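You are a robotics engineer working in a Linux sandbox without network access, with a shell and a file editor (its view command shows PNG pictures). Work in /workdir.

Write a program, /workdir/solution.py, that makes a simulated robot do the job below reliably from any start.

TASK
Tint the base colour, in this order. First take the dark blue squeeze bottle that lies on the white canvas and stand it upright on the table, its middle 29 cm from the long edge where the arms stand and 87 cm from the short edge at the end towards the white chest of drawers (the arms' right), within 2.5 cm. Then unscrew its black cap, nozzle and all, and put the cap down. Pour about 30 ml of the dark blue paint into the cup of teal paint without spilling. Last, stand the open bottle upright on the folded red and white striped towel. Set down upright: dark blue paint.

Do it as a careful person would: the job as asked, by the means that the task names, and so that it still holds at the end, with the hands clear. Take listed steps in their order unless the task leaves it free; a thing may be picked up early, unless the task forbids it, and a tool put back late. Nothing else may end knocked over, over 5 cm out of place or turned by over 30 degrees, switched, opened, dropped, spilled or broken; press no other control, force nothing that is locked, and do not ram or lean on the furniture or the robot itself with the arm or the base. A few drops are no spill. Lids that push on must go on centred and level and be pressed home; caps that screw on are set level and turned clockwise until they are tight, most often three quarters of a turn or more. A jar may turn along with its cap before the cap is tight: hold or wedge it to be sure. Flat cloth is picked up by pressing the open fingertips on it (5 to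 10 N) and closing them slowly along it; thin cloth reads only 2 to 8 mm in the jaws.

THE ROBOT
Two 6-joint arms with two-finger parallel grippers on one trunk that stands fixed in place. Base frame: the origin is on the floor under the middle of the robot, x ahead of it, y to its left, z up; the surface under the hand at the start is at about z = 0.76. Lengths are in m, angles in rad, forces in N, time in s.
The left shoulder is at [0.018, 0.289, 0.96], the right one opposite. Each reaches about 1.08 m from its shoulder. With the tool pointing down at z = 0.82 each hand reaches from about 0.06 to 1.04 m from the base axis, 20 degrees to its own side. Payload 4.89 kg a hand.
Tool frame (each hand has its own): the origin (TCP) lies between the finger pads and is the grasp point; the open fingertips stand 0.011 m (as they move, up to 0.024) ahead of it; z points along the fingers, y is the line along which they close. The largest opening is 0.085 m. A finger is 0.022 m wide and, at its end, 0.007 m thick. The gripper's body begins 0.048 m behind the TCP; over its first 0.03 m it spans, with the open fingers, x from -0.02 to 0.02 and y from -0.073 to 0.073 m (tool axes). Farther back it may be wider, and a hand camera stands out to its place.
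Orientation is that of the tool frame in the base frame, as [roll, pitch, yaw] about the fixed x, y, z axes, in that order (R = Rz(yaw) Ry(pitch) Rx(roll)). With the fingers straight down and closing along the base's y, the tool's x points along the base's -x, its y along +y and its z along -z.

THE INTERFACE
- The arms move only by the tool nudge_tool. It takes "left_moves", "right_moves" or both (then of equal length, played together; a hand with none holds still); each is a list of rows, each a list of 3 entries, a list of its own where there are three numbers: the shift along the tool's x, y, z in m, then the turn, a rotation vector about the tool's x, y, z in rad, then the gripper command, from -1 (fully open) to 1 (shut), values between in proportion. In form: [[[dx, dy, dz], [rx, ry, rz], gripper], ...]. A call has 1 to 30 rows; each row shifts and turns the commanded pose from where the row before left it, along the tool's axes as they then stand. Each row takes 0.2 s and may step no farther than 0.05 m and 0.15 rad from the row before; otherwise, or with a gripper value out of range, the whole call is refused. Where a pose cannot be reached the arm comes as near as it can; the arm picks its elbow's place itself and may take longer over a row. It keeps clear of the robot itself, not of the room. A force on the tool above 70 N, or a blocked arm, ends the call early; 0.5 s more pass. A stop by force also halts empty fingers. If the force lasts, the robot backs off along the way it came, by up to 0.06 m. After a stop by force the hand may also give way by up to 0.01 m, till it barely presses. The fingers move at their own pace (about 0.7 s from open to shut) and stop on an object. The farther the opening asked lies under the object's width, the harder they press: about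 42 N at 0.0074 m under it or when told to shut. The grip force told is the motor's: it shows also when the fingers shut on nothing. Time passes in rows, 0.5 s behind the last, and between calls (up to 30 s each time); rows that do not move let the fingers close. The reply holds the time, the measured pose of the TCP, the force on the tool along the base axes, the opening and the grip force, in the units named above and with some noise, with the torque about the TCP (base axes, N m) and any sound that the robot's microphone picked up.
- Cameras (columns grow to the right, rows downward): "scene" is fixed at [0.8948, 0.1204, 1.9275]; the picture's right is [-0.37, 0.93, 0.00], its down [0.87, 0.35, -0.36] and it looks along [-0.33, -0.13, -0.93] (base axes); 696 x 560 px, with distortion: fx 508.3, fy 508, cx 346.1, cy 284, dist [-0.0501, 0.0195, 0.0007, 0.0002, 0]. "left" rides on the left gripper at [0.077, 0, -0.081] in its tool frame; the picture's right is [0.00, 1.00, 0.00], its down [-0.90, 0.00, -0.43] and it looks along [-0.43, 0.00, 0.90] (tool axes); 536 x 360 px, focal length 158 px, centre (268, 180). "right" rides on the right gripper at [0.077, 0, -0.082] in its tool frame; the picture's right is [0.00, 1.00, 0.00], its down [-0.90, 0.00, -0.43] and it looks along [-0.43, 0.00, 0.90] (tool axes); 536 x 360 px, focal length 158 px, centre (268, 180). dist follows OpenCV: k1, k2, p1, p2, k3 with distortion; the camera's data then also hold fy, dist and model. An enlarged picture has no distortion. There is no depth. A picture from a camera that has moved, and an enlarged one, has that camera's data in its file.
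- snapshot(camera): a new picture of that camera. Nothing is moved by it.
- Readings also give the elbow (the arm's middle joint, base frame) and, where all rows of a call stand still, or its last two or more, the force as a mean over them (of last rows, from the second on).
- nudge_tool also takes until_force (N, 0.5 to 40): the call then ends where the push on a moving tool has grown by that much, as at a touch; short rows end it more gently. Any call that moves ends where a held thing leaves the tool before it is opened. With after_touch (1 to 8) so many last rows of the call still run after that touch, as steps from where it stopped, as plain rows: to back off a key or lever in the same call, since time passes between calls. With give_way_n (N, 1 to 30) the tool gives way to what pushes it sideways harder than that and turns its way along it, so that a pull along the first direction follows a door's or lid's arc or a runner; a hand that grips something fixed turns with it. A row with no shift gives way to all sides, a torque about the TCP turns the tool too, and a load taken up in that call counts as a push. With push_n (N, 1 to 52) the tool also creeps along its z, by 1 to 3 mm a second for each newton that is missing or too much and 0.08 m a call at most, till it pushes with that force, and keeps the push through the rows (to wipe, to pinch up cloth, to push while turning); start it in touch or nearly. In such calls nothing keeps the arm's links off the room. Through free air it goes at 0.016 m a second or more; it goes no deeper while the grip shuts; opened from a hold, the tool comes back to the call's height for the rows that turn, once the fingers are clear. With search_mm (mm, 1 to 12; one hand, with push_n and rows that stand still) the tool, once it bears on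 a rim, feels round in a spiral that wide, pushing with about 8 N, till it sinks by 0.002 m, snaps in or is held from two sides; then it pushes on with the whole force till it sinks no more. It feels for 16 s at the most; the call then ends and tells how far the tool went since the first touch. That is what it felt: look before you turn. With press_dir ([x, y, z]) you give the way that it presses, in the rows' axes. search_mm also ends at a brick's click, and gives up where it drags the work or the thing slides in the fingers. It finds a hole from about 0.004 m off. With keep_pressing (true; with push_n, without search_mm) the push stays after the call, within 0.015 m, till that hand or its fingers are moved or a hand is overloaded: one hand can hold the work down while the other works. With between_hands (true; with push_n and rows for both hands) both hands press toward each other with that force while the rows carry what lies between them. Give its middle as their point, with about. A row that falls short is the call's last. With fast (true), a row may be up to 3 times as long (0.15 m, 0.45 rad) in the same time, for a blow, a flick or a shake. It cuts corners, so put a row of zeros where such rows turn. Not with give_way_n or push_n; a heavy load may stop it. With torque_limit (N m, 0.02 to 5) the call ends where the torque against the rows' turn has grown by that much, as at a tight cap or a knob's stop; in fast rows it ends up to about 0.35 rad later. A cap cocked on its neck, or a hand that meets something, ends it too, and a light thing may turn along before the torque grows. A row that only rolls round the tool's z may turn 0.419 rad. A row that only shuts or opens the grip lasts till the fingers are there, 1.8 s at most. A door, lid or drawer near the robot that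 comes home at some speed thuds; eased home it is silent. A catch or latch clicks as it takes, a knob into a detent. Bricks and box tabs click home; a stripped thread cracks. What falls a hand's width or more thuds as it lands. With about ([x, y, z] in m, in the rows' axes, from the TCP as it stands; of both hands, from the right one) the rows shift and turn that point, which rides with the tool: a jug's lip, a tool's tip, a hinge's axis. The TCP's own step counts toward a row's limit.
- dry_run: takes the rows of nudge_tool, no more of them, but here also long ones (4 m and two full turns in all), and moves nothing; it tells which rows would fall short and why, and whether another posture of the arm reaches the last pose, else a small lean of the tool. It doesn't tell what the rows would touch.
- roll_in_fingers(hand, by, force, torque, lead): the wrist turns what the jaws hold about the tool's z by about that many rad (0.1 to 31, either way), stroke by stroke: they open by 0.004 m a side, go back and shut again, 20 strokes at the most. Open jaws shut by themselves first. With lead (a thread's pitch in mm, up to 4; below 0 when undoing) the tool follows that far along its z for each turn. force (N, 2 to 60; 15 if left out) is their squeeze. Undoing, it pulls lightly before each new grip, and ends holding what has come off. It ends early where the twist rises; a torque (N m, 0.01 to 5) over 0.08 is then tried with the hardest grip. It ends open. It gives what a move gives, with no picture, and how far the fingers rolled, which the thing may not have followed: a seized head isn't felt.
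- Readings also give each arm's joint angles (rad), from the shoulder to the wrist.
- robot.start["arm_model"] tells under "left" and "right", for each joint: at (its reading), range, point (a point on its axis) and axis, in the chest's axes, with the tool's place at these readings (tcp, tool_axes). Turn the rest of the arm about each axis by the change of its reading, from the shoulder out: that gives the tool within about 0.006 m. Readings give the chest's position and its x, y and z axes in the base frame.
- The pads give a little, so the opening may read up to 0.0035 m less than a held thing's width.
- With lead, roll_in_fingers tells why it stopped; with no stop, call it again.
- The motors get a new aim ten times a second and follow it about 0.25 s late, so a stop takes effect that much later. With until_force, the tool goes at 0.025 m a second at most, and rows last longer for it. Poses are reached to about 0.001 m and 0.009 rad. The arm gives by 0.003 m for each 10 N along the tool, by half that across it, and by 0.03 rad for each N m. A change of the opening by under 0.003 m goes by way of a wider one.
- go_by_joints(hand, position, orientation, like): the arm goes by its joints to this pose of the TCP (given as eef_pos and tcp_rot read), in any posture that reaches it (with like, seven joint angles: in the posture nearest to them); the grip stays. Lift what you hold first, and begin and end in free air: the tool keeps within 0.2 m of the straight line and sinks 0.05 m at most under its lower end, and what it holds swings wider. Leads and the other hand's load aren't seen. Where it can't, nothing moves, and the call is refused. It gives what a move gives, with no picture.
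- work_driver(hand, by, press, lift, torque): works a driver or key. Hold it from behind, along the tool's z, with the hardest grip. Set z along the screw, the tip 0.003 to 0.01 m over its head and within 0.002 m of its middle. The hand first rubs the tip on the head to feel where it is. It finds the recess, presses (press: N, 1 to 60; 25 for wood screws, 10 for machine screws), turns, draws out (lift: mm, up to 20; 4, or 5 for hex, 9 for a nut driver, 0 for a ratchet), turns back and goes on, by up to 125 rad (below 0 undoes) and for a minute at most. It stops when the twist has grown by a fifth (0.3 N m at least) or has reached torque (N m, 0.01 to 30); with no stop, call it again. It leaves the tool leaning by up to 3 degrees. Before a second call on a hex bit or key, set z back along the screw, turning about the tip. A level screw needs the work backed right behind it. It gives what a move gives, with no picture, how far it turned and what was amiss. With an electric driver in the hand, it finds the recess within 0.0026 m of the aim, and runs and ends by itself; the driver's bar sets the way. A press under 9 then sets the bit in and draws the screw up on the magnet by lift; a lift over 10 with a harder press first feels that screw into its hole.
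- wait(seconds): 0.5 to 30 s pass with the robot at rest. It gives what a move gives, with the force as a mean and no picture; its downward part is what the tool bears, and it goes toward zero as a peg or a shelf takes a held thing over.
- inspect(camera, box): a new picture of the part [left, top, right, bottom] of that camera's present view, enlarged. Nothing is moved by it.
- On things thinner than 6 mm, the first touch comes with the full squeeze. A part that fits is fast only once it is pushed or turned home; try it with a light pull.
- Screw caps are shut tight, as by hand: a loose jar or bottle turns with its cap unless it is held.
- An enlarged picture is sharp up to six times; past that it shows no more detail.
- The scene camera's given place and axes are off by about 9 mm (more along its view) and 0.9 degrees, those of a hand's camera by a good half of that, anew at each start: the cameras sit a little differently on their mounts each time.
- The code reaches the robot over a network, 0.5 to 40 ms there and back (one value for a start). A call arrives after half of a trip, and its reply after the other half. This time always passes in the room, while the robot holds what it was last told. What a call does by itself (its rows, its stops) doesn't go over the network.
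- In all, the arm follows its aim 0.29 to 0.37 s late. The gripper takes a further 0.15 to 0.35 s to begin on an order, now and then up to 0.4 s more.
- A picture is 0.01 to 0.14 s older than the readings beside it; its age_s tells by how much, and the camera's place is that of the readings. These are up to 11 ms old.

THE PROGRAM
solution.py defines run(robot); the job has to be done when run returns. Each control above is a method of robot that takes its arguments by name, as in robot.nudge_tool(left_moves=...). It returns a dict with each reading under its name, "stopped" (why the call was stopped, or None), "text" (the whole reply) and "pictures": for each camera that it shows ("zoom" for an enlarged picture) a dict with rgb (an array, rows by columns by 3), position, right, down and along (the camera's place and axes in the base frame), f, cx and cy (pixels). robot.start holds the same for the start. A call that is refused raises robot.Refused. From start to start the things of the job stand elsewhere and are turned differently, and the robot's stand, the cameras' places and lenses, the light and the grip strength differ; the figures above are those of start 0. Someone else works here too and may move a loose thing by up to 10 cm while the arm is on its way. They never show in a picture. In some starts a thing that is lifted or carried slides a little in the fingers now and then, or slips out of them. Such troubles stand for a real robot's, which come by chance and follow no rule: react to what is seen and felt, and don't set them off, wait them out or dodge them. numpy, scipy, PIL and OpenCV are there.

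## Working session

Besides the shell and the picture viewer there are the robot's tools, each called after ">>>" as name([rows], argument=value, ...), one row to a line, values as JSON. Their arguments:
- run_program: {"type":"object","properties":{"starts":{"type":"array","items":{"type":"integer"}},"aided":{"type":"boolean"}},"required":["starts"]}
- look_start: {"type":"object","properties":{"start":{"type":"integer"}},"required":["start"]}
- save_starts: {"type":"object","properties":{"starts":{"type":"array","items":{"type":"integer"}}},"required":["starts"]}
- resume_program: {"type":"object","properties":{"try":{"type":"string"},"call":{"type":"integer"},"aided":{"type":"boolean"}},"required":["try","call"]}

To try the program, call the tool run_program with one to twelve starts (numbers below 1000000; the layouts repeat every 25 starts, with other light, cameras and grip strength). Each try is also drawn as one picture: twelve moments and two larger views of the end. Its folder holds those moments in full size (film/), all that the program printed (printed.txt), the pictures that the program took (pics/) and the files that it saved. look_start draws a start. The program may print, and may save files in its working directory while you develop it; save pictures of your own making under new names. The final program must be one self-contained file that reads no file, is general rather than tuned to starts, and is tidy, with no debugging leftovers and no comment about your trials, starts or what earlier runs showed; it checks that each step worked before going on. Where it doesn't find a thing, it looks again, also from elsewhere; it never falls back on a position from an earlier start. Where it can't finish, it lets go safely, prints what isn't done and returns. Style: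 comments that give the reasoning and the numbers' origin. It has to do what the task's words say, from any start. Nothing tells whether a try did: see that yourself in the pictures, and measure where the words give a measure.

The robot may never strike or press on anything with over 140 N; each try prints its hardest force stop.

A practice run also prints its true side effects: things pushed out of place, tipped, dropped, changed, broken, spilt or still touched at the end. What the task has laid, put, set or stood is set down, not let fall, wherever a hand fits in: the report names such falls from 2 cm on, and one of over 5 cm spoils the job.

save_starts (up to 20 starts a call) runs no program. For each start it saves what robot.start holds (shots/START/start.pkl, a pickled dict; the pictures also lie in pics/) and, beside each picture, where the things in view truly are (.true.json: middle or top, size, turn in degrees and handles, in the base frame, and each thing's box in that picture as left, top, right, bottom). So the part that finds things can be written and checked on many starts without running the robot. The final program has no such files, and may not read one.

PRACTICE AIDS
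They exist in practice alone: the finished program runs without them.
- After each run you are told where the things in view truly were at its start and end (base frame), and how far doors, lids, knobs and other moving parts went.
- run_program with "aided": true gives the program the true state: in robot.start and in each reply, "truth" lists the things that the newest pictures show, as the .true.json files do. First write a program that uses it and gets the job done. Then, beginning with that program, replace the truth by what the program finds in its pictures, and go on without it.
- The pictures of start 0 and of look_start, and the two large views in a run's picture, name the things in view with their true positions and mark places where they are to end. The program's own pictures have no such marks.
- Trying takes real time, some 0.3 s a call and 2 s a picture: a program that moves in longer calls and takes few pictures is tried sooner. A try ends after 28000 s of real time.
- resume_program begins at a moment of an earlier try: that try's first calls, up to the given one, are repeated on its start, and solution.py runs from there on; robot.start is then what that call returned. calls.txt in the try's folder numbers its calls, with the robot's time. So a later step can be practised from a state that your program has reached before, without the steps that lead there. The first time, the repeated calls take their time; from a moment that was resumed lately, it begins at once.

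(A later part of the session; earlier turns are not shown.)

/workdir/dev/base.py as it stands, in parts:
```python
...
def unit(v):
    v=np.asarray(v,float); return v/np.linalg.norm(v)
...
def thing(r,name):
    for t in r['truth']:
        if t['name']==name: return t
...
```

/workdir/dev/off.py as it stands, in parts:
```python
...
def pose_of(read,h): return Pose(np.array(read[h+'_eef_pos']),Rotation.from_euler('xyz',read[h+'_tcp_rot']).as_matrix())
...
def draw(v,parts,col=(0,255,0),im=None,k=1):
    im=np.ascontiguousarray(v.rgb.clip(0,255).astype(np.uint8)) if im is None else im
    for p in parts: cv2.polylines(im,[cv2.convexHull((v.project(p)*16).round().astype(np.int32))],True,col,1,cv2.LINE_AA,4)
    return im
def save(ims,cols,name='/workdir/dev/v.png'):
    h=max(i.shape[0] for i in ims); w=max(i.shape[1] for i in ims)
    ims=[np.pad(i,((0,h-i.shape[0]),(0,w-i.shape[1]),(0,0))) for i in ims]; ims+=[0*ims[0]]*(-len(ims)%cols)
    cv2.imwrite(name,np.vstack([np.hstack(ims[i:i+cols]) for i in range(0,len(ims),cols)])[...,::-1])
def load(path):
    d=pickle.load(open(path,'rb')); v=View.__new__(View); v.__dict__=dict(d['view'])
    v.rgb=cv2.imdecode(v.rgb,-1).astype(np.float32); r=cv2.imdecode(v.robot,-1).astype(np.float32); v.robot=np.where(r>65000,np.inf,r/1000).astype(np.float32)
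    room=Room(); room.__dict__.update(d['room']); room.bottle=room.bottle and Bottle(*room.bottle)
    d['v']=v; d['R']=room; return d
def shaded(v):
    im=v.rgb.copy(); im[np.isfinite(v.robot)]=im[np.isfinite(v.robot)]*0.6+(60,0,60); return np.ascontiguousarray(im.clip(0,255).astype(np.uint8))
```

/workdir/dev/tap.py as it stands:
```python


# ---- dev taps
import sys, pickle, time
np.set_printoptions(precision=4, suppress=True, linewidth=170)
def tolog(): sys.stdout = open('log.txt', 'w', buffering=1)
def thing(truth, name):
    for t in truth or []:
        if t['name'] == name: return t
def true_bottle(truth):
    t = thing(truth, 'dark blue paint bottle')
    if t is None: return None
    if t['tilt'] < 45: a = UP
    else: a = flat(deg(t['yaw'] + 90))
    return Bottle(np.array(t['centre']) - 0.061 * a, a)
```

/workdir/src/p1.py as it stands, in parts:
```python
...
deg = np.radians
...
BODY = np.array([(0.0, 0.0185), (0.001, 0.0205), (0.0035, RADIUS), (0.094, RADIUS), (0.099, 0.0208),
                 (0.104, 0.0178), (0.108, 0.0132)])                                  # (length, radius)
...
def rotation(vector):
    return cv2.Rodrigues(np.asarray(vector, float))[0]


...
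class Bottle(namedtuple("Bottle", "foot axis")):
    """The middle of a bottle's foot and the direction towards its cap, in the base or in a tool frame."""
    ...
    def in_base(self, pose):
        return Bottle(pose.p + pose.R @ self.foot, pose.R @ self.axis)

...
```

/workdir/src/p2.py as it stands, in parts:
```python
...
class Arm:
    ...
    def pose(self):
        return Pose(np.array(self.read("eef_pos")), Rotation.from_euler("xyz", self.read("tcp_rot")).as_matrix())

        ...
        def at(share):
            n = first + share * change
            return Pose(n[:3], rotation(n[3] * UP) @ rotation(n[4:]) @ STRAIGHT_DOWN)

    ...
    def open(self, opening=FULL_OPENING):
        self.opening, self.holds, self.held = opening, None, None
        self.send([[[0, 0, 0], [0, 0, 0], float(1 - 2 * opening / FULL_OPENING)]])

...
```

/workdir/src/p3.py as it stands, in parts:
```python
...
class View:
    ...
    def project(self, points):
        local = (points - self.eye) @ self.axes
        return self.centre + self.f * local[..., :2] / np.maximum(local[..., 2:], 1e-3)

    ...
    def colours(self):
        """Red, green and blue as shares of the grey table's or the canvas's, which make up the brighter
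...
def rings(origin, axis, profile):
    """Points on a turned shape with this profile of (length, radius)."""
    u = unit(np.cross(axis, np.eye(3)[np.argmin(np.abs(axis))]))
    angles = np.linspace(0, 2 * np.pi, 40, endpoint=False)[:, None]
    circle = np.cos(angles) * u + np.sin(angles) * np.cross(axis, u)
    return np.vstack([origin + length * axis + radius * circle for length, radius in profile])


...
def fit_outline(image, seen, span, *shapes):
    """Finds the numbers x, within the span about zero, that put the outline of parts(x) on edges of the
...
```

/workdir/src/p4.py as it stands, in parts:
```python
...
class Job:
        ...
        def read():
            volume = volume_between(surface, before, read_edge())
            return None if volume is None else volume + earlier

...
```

```bash
cd /workdir && cat > dev/t7.py <<'E'
exec(open('/workdir/dev/off.py').read())
exec(open('/workdir/dev/fh.py').read())
ims=[]; E=[]
for f in sorted(glob.glob('runs/01[48]_start*/v*.pkl')):
    d=pickle.load(open(f,'rb'))
    if d['who'][-1]!='check_hold': continue
    if '014_start6' in f and int(f[-7:-4])>85: continue
    d=load(f); t=thing(d['truth'],'dark blue paint bottle')
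    v=d['v']; P=pose_of(d['read'],'right'); held=Bottle(*d['held']['right']); b0=held.in_base(P)
    t0=time.time(); h,score=fit_held(v,P,held); dt=time.time()-t0; b=h.in_base(P)
    was=P.R.T@(b0.at(.061)-t['centre'])*1000; err=P.R.T@(b.at(.061)-t['centre'])*1000
    sw=np.degrees(np.arcsin(-h.axis[2])-np.arcsin(-held.axis[2])); te=np.degrees(b.tilt)-t['tilt']
    E.append([*err,te]); bad=np.linalg.norm(err)>3.5 or abs(te)>3
    if bad or np.linalg.norm(was)>6:
        print(f[5:],d['who'][0],'was',was.round(0),'err',err.round(1),'swivel %.1f tilt %.1f true %d'%(sw,np.degrees(b.tilt),t['tilt']),'score %.2f'%score,'%.1fs'%dt,'BAD'*int(bad))
    if bad: ims.append(draw(v,[rings(*b,BODY)],im=draw(v,[rings(*b0,BODY)],(255,0,0),im=shaded(v))))
E=np.array(E); print(len(E),np.median(E,0).round(2),np.percentile(abs(E),[50,90,100],axis=0).round(1))
if ims: save(ims[:9],3)
E
cat > dev/fh.py <<'E'
def fit_held(view, pose, held):
    def moved(x):
        axis = rotation([0, x[2], 0]) @ held.axis
        middle = held.at(0.02 - x[0]) + x[1] * np.cross((0, 1, 0), held.axis) + (0, x[3], 0)
        return Bottle(middle - 0.02 * axis, axis)

    def parts(x):
        return [view.project(rings(*moved(x).in_base(pose), BODY[:4]))]

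    seen = view.robot > 0
    dark = np.clip(view.colours().max(axis=0), 0.3, 0.5)[..., None].repeat(3, axis=2) * 500 - 150
    rough, _ = fit_outline(dark, seen, (0.03, 0.012), lambda x: parts((*x, 0, 0)))
    x = np.r_[rough, 0, 0]
    fine, score = fit_outline(view.rgb, seen, (0.004, 0.004, deg(14), 0.001), lambda y: parts(x + y))
    return moved((x + fine) * (1, 1, 1, 0)), score
E
python3 dev/t7.py
```

```text
014_start2/v031.pkl in_hand was [ 0. -0. -1.] err [-8.9 -0.1  3.1] swivel 2.9 tilt 87.5 true 90 score 0.35 0.3s BAD
014_start2/v033.pkl regrip was [ 0. -0. -0.] err [-2.  -0.4  6. ] swivel 0.9 tilt 89.0 true 90 score 0.45 0.2s BAD
014_start2/v044.pkl stand was [-2. -0. -2.] err [-17.1  -0.1  21.1] swivel -2.4 tilt 2.4 true 0 score 0.09 0.2s BAD
014_start3/v031.pkl in_hand was [0. 0. 1.] err [-8.   0.3  2. ] swivel 7.3 tilt 84.0 true 90 score 0.25 0.2s BAD
014_start3/v033.pkl regrip was [-1. -0.  2.] err [-2.2 -0.1  4.9] swivel 0.4 tilt 89.6 true 90 score 0.43 0.2s BAD
014_start3/v082.pkl pour was [0. 0. 1.] err [-5.6  0.4 22.8] swivel -3.5 tilt 3.5 true 0 score 0.20 0.2s BAD
014_start6/v031.pkl in_hand was [-1.  0.  1.] err [-13.8   0.   19.5] swivel 3.1 tilt 87.0 true 90 score 0.30 0.2s BAD
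014_start6/v033.pkl regrip was [0. 0. 1.] err [-3.   0.1 12.9] swivel 6.0 tilt 84.3 true 90 score 0.37 0.2s BAD
014_start6/v081.pkl pour was [-0.  0.  2.] err [-1.3  0.1  4. ] swivel -2.5 tilt 2.3 true 0 score 0.54 0.1s BAD
018_start0/v035.pkl regrip was [-2.  0.  0.] err [-1.7  0.1  3.2] swivel -0.3 tilt 90.5 true 90 score 0.45 0.2s BAD
018_start0/v047.pkl stand was [-14.   1. -16.] err [0.1 0.6 1.7] swivel -12.7 tilt 12.8 true 13 score 0.49 0.2s 
018_start0/v086.pkl pour was [-2.  0.  3.] err [-1.4  0.  10.5] swivel -6.6 tilt 6.4 true 0 score 0.32 0.2s BAD
018_start0/v097.pkl stand was [-2. -0.  3.] err [-0.3 -0.5  4.1] swivel -2.4 tilt 2.7 true 0 score 0.58 0.1s BAD
018_start1/v031.pkl in_hand was [-1. -0.  0.] err [-14.6  -0.4  31.3] swivel 6.5 tilt 84.5 true 90 score 0.17 0.3s BAD
018_start1/v082.pkl pour was [ 1.  0. -0.] err [ 3.1  0.  14.9] swivel 0.3 tilt 0.3 true 0 score 0.09 0.2s BAD
018_start1/v094.pkl stand was [ 0. -0. -0.] err [14.8 -0.3 13.6] swivel 1.2 tilt 1.3 true 0 score 0.24 0.2s BAD
018_start10/v032.pkl in_hand was [ 1. -1. -0.] err [-14.3  -0.5  17.7] swivel -0.1 tilt 90.3 true 90 score 0.29 0.2s BAD
018_start10/v034.pkl regrip was [ 2. -0. -1.] err [-2.8 -0.1 10.9] swivel 4.5 tilt 85.3 true 90 score 0.40 0.2s BAD
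018_start10/v046.pkl stand was [ 0. -0.  1.] err [-3.6 -0.  -1.9] swivel 3.4 tilt 3.4 true 1 score 0.08 0.2s BAD
018_start10/v083.pkl pour was [-2.  0.  0.] err [3.4 0.3 1.2] swivel -0.1 tilt 0.2 true 0 score 0.27 0.2s BAD
018_start10/v094.pkl stand was [-2. -1.  0.] err [ 8.5 -0.5 19.3] swivel 5.7 tilt 5.9 true 0 score 0.18 0.2s BAD
018_start11/v031.pkl in_hand was [ 1. -0. -2.] err [-9.3 -0.2 16.6] swivel -5.0 tilt 94.4 true 90 score 0.09 0.2s BAD
018_start11/v033.pkl regrip was [ 1.  0. -2.] err [-2.2  0.1  9.4] swivel 3.3 tilt 86.6 true 90 score 0.41 0.2s BAD
018_start11/v084.pkl pour was [-2. -0.  3.] err [-13.2  -0.   70. ] swivel -12.2 tilt 12.4 true 0 score 0.12 0.2s BAD
018_start11/v096.pkl stand was [-2. -0.  3.] err [-0.2 -0.4  3.4] swivel -3.7 tilt 3.5 true 0 score 0.63 0.1s BAD
018_start12/v031.pkl in_hand was [-1.  0. -0.] err [-10.4   0.1   8.9] swivel 2.6 tilt 87.4 true 90 score 0.33 0.2s BAD
018_start12/v033.pkl regrip was [-1.  0. -0.] err [-0.4  0.   6.5] swivel 2.6 tilt 87.5 true 90 score 0.42 0.2s BAD
018_start12/v045.pkl stand was [ 1. -0.  1.] err [-11.6  -0.2  14.5] swivel -22.9 tilt 23.0 true 1 score 0.23 0.1s BAD
018_start12/v083.pkl pour was [-1.  0. -2.] err [ 2.1  0.3 15.3] swivel -14.1 tilt 14.1 true 0 score 0.20 0.2s BAD
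018_start12/v094.pkl stand was [-11.  -0.  -3.] err [11.2 -0.5  8.9] swivel 5.7 tilt 5.6 true 1 score 0.19 0.2s BAD
018_start13/v031.pkl in_hand was [ 1.  0. -0.] err [-8.2  0.2  8.8] swivel 1.4 tilt 88.9 true 90 score 0.10 0.2s BAD
018_start13/v033.pkl regrip was [ 1.  0. -0.] err [-2.1  0.5 10. ] swivel 6.5 tilt 83.6 true 90 score 0.37 0.3s BAD
018_start13/v045.pkl stand was [ 1.  1. -1.] err [-13.9   0.6 -10.1] swivel 4.4 tilt 4.4 true 0 score 0.12 0.2s BAD
018_start13/v083.pkl pour was [-2. -0.  2.] err [-7.2 -0.  37.6] swivel -9.4 tilt 9.5 true 0 score 0.11 0.2s BAD
018_start13/v094.pkl stand was [-3.  0.  1.] err [14.3  0.2  5.1] swivel -3.8 tilt 3.7 true 0 score 0.11 0.2s BAD
018_start4/v031.pkl in_hand was [ 3. -0. -1.] err [-9.5 -0.   0.8] swivel 8.1 tilt 83.4 true 90 score 0.27 0.2s BAD
018_start4/v033.pkl regrip was [ 3.  0. -0.] err [0.3 0.  2.2] swivel 5.1 tilt 84.6 true 89 score 0.43 0.2s BAD
018_start4/v083.pkl pour was [-27.  -0.  -8.] err [ 1.  -0.2  3.2] swivel -1.8 tilt 2.0 true 0 score 0.31 0.3s 
018_start4/v094.pkl stand was [-32.  -0. -14.] err [-14.9  -0.4  -4.3] swivel -12.5 tilt 11.6 true 12 score 0.38 0.3s BAD
018_start5/v033.pkl regrip was [ 3.  0. -1.] err [-0.2  0.   4.8] swivel 1.1 tilt 89.1 true 90 score 0.43 0.2s BAD
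018_start5/v092.pkl stand was [-1. -0.  1.] err [ 2.7 -0.  11.9] swivel -13.3 tilt 13.3 true 0 score 0.26 0.2s BAD
018_start6/v030.pkl in_hand was [ 1.  0. -0.] err [-10.5   0.2  14.9] swivel -3.4 tilt 92.7 true 90 score 0.16 0.2s BAD
018_start6/v032.pkl regrip was [ 1.  0. -0.] err [-2.3  0.1  8.9] swivel 4.9 tilt 85.3 true 90 score 0.39 0.2s BAD
018_start7/v031.pkl in_hand was [-1. -0. -4.] err [-10.   -0.1   8.3] swivel 0.8 tilt 89.3 true 92 score 0.13 0.2s BAD
018_start7/v033.pkl regrip was [ 1.  0. -7.] err [-12.4   0.5   9. ] swivel 3.8 tilt 86.2 true 91 score 0.37 0.2s BAD
018_start7/v045.pkl stand was [-1.  0. -0.] err [-8.8  0.5 15.2] swivel -2.3 tilt 2.3 true 1 score 0.10 0.2s BAD
018_start7/v092.pkl stand was [-13.   1.   1.] err [0.3 0.5 0.2] swivel 3.0 tilt 2.9 true 2 score 0.63 0.2s 
018_start8/v031.pkl in_hand was [2. 0. 2.] err [-12.    0.2  25.4] swivel 0.4 tilt 89.7 true 90 score 0.05 0.3s BAD
018_start8/v033.pkl regrip was [ 2. -0.  1.] err [-1.7 -0.1  7. ] swivel 0.2 tilt 89.6 true 90 score 0.42 0.2s BAD
018_start8/v044.pkl stand was [-1. -0. -1.] err [-11.1  -0.4  -9. ] swivel 6.2 tilt 5.9 true 1 score 0.07 0.2s BAD
018_start8/v081.pkl pour was [-9.  0.  1.] err [-8.7  0.3 16.3] swivel -5.2 tilt 5.0 true 2 score 0.15 0.2s BAD
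018_start8/v092.pkl stand was [-8. -0.  1.] err [ 1.5 -0.  -0.1] swivel 3.3 tilt 3.5 true 2 score 0.67 0.2s 
018_start9/v031.pkl in_hand was [ 2.  1. -0.] err [-8.   0.6 13.3] swivel -7.6 tilt 96.6 true 90 score 0.13 0.2s BAD
018_start9/v033.pkl regrip was [ 3.  0. -7.] err [-2.7  0.5 12.8] swivel -5.5 tilt 95.1 true 97 score 0.31 0.2s BAD
018_start9/v046.pkl stand was [-22.  -0. -14.] err [ 0.4 -0.   1.3] swivel -0.6 tilt 0.6 true 1 score 0.49 0.2s 
018_start9/v081.pkl pour was [-1. -0.  3.] err [-7.6 -0.1 31.8] swivel -3.9 tilt 4.0 true 0 score 0.09 0.2s BAD
018_start9/v093.pkl stand was [-6. -0.  3.] err [-0.2 -0.4  0.8] swivel 0.3 tilt 0.6 true 1 score 0.68 0.1s 
72 [-1.72 -0.02  5.04  0.54] [[ 2.5  0.2  6.3  2.4]
 [13.7  0.5 19.5  6.4]
 [17.1  0.6 70.  22. ]]
```

View /workdir/dev/v.png

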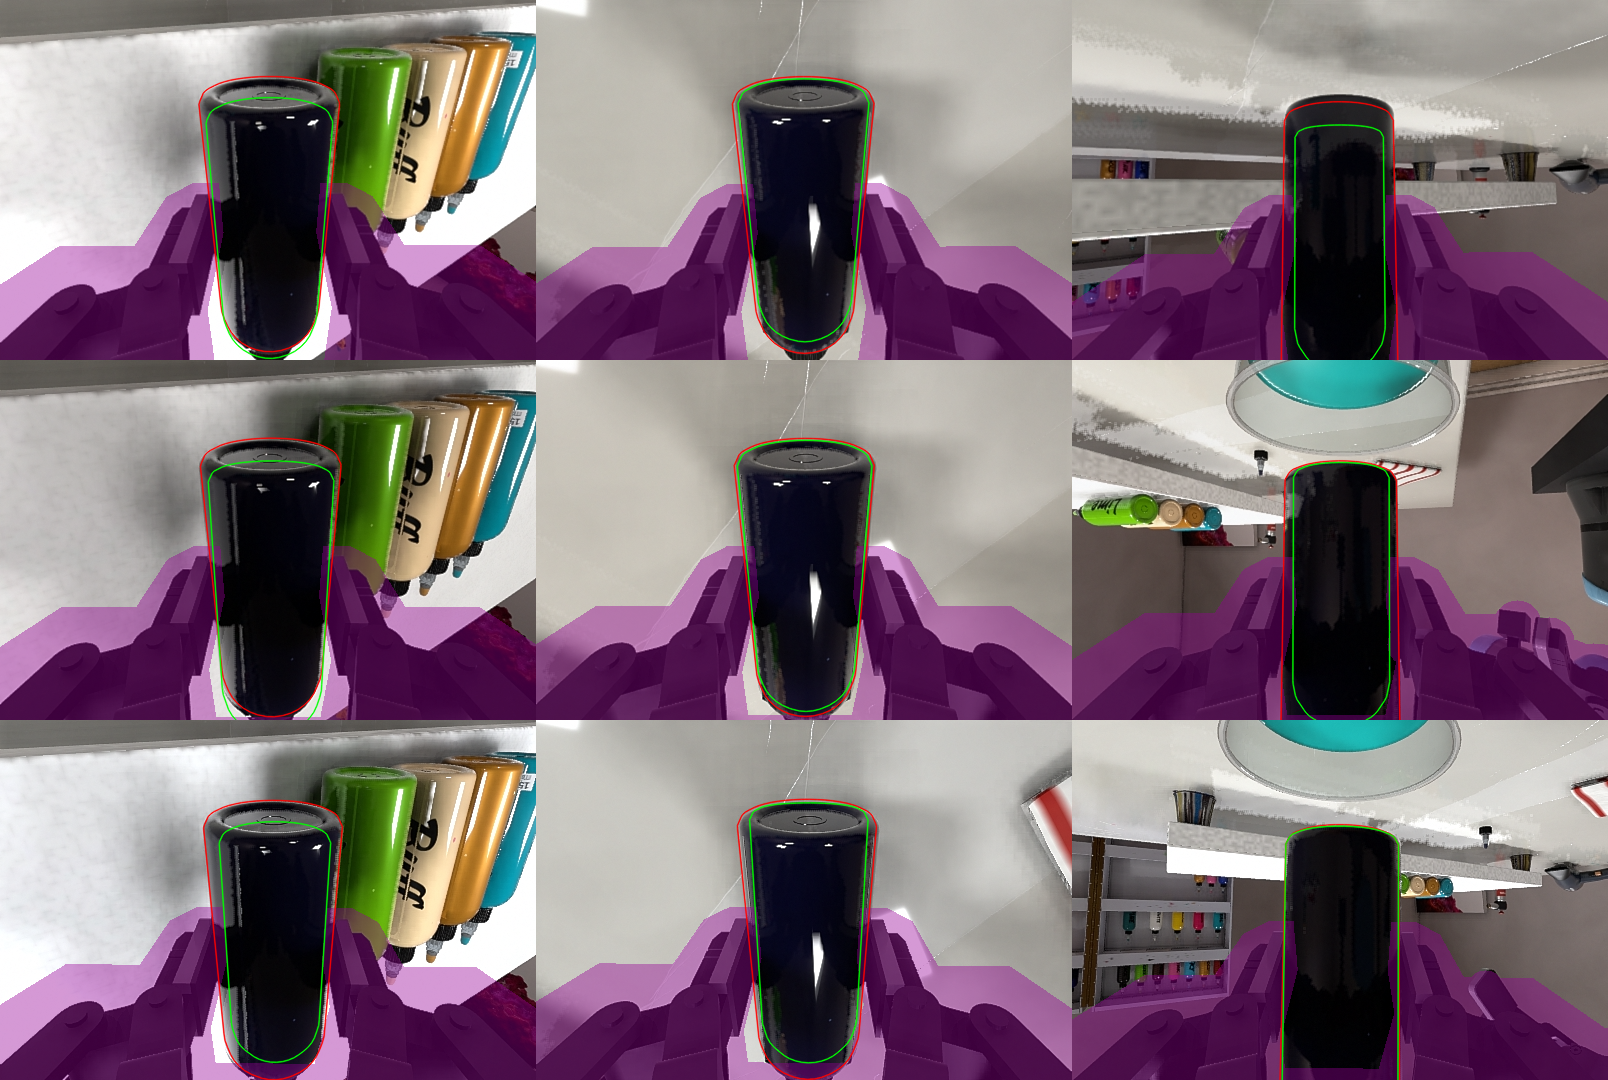

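```bash
cd /workdir && cat > dev/fh.py <<'E'
def fit_held(view, pose, held):
    sight = unit((held.foot - (view.eye - pose.p) @ pose.R) * (1, 0, 1))
    across = np.cross((0, 1, 0), sight)

    def moved(x):
        return Bottle(held.foot + x[0] * across + x[1] * sight + (0, x[3], 0), rotation([0, x[2], 0]) @ held.axis)

    def fit(start, span):
        def parts(x):
            return [view.project(rings(*moved(start + x).in_base(pose), BODY))]
        x, score = fit_outline(view.rgb, view.robot > 0, span, parts)
        return score, start + x

    score, x = fit(np.zeros(4), (0.003, 0.004, deg(3), 0.001))
    if DEBUG: print('  ', round(score,2), x)
    fits = [(score + 0.05, x)]
    for out in (-0.008, 0.0, 0.008, 0.016, 0.024, 0.032):
        for swivel in (-deg(9), deg(9)):
            fits.append(fit(np.array([out, 0.005 + 0.3 * out, swivel, x[3] * (score > 0.35)]), (0.005, 0.014, deg(10), 0.0005)))
    score, x = max(fits, key=lambda f: f[0])
    return moved(x * (1, 1, 1, 0)), score
DEBUG=False
E
python3 dev/t7.py | cut -c1-140
```

```text
014_start6/v031.pkl in_hand was [-1.  0.  1.] err [-2.   0.   3.6] swivel 0.1 tilt 89.6 true 90 score 0.54 1.6s BAD
014_start6/v081.pkl pour was [-0.  0.  2.] err [-1.1  0.1  3.3] swivel -1.8 tilt 1.7 true 0 score 0.54 1.3s BAD
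018_start0/v047.pkl stand was [-14.   1. -16.] err [0.1 0.6 2.4] swivel -13.5 tilt 13.6 true 13 score 0.50 1.5s 
018_start0/v086.pkl pour was [-2.  0.  3.] err [ 1.3  0.  -1.6] swivel 3.1 tilt 3.3 true 0 score 0.56 1.3s BAD
018_start0/v097.pkl stand was [-2. -0.  3.] err [-0.3 -0.5  4.3] swivel -2.8 tilt 3.1 true 0 score 0.63 1.2s BAD
018_start10/v032.pkl in_hand was [ 1. -1. -0.] err [-1.6 -0.5  4.3] swivel 0.1 tilt 90.1 true 90 score 0.54 1.4s BAD
018_start10/v046.pkl stand was [ 0. -0.  1.] err [-1.  -0.   4.1] swivel -3.1 tilt 3.1 true 1 score 0.64 0.9s BAD
018_start10/v083.pkl pour was [-2.  0.  0.] err [-1.1  0.3  4.4] swivel -2.8 tilt 2.8 true 0 score 0.43 0.9s BAD
018_start10/v094.pkl stand was [-2. -1.  0.] err [-1.1 -0.5  3.3] swivel -3.4 tilt 3.3 true 0 score 0.66 0.9s BAD
018_start12/v094.pkl stand was [-11.  -0.  -3.] err [-0.1 -0.5  0.2] swivel 0.8 tilt 0.8 true 1 score 0.61 1.0s 
018_start13/v045.pkl stand was [ 1.  1. -1.] err [-1.2  0.6  4.5] swivel -3.4 tilt 3.4 true 0 score 0.61 1.0s BAD
018_start13/v083.pkl pour was [-2. -0.  2.] err [ 0.3 -0.   2.9] swivel 5.9 tilt 5.8 true 0 score 0.39 1.1s BAD
018_start4/v083.pkl pour was [-27.  -0.  -8.] err [ 1.  -0.2  3.5] swivel -2.1 tilt 2.2 true 0 score 0.36 1.2s BAD
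018_start4/v094.pkl stand was [-32.  -0. -14.] err [-0.4 -0.4  0.3] swivel -12.6 tilt 11.7 true 12 score 0.51 1.4s 
018_start6/v030.pkl in_hand was [ 1.  0. -0.] err [-1.2  0.2  4. ] swivel 0.0 tilt 89.7 true 90 score 0.53 1.4s BAD
018_start6/v032.pkl regrip was [ 1.  0. -0.] err [-1.5  0.1  4.3] swivel -4.1 tilt 94.2 true 90 score 0.48 1.5s BAD
018_start7/v031.pkl in_hand was [-1. -0. -4.] err [-1.2 -0.1  3.9] swivel -1.2 tilt 91.1 true 92 score 0.47 1.5s BAD
018_start7/v033.pkl regrip was [ 1.  0. -7.] err [-1.   0.5  2.4] swivel -1.2 tilt 91.2 true 91 score 0.48 1.5s 
018_start7/v092.pkl stand was [-13.   1.   1.] err [0.3 0.5 0.1] swivel 3.1 tilt 3.0 true 2 score 0.63 1.1s 
018_start8/v081.pkl pour was [-9.  0.  1.] err [0.8 0.3 1.5] swivel 1.4 tilt 1.6 true 2 score 0.59 1.2s 
018_start8/v092.pkl stand was [-8. -0.  1.] err [ 1.5 -0.  -0.1] swivel 3.3 tilt 3.5 true 2 score 0.66 1.1s 
018_start9/v033.pkl regrip was [ 3.  0. -7.] err [-0.3  0.5  0.2] swivel -6.6 tilt 96.2 true 97 score 0.54 1.5s 
018_start9/v046.pkl stand was [-22.  -0. -14.] err [ 1.  -0.  -0.7] swivel 1.7 tilt 1.6 true 1 score 0.53 1.3s 
018_start9/v081.pkl pour was [-1. -0.  3.] err [-1.9 -0.1  5.2] swivel -4.8 tilt 4.9 true 0 score 0.44 1.4s BAD
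018_start9/v093.pkl stand was [-6. -0.  3.] err [ 0.5 -0.4 -1.2] swivel 2.8 tilt 3.1 true 1 score 0.69 1.2s 
72 [-0.46 -0.02  1.43  0.58] [[0.7 0.2 1.5 1.2]
 [1.4 0.5 4.  2.8]
 [2.  0.6 5.2 5.8]]
```

```bash
cd /workdir && cat > dev/t6.py <<'E'
exec(open('/workdir/dev/off.py').read())
ims=[]
def pick(s,who,n=0): return [f for f in sorted(glob.glob(f'runs/018_start{s}/v*.pkl')) if pickle.load(open(f,'rb'))['who'][-1]==who][n]
for s in (1,8):
  for n in (0,1):
    d=load(pick(s,'found',n)); v=d['v']; m=thing(d['truth'],'table middle') or {'top':{1:(0.705,0.05),8:(0.705,0.0)}[s]}; ex,ey=m['top'][0]-0.33,m['top'][1]-0.92
    im=shaded(v); P=np.array([[ex,ey+1.0,.76],[ex,ey,.76],[ex+.5,ey,.76]]); pts=np.vstack([np.linspace(P[0],P[1],60),np.linspace(P[1],P[2],30)])
    for u,w in v.project(pts): cv2.circle(im,(int(round(u)),int(round(w))),0,(0,255,0),-1)
    c=v.project(np.array([ex,-0.3,.76]) if n==0 else np.array([ex+.06,ey,.76])).astype(int); x0,y0=np.clip(c-(67,45),0,(402,270))
    ims.append(cv2.resize(im[y0:y0+90,x0:x0+134],(536,360),interpolation=cv2.INTER_NEAREST))
for f in ('018_start0/v053','018_start11/v077','018_start9/v088'):
    ims.append(shaded(load(f'runs/{f}.pkl')['v']))
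for s in (1,9): ims.append(shaded(load(pick(s,'put_cap_down'))['v']))
save(ims,3)
E
python3 dev/t6.py
```

```text
(no output)
```

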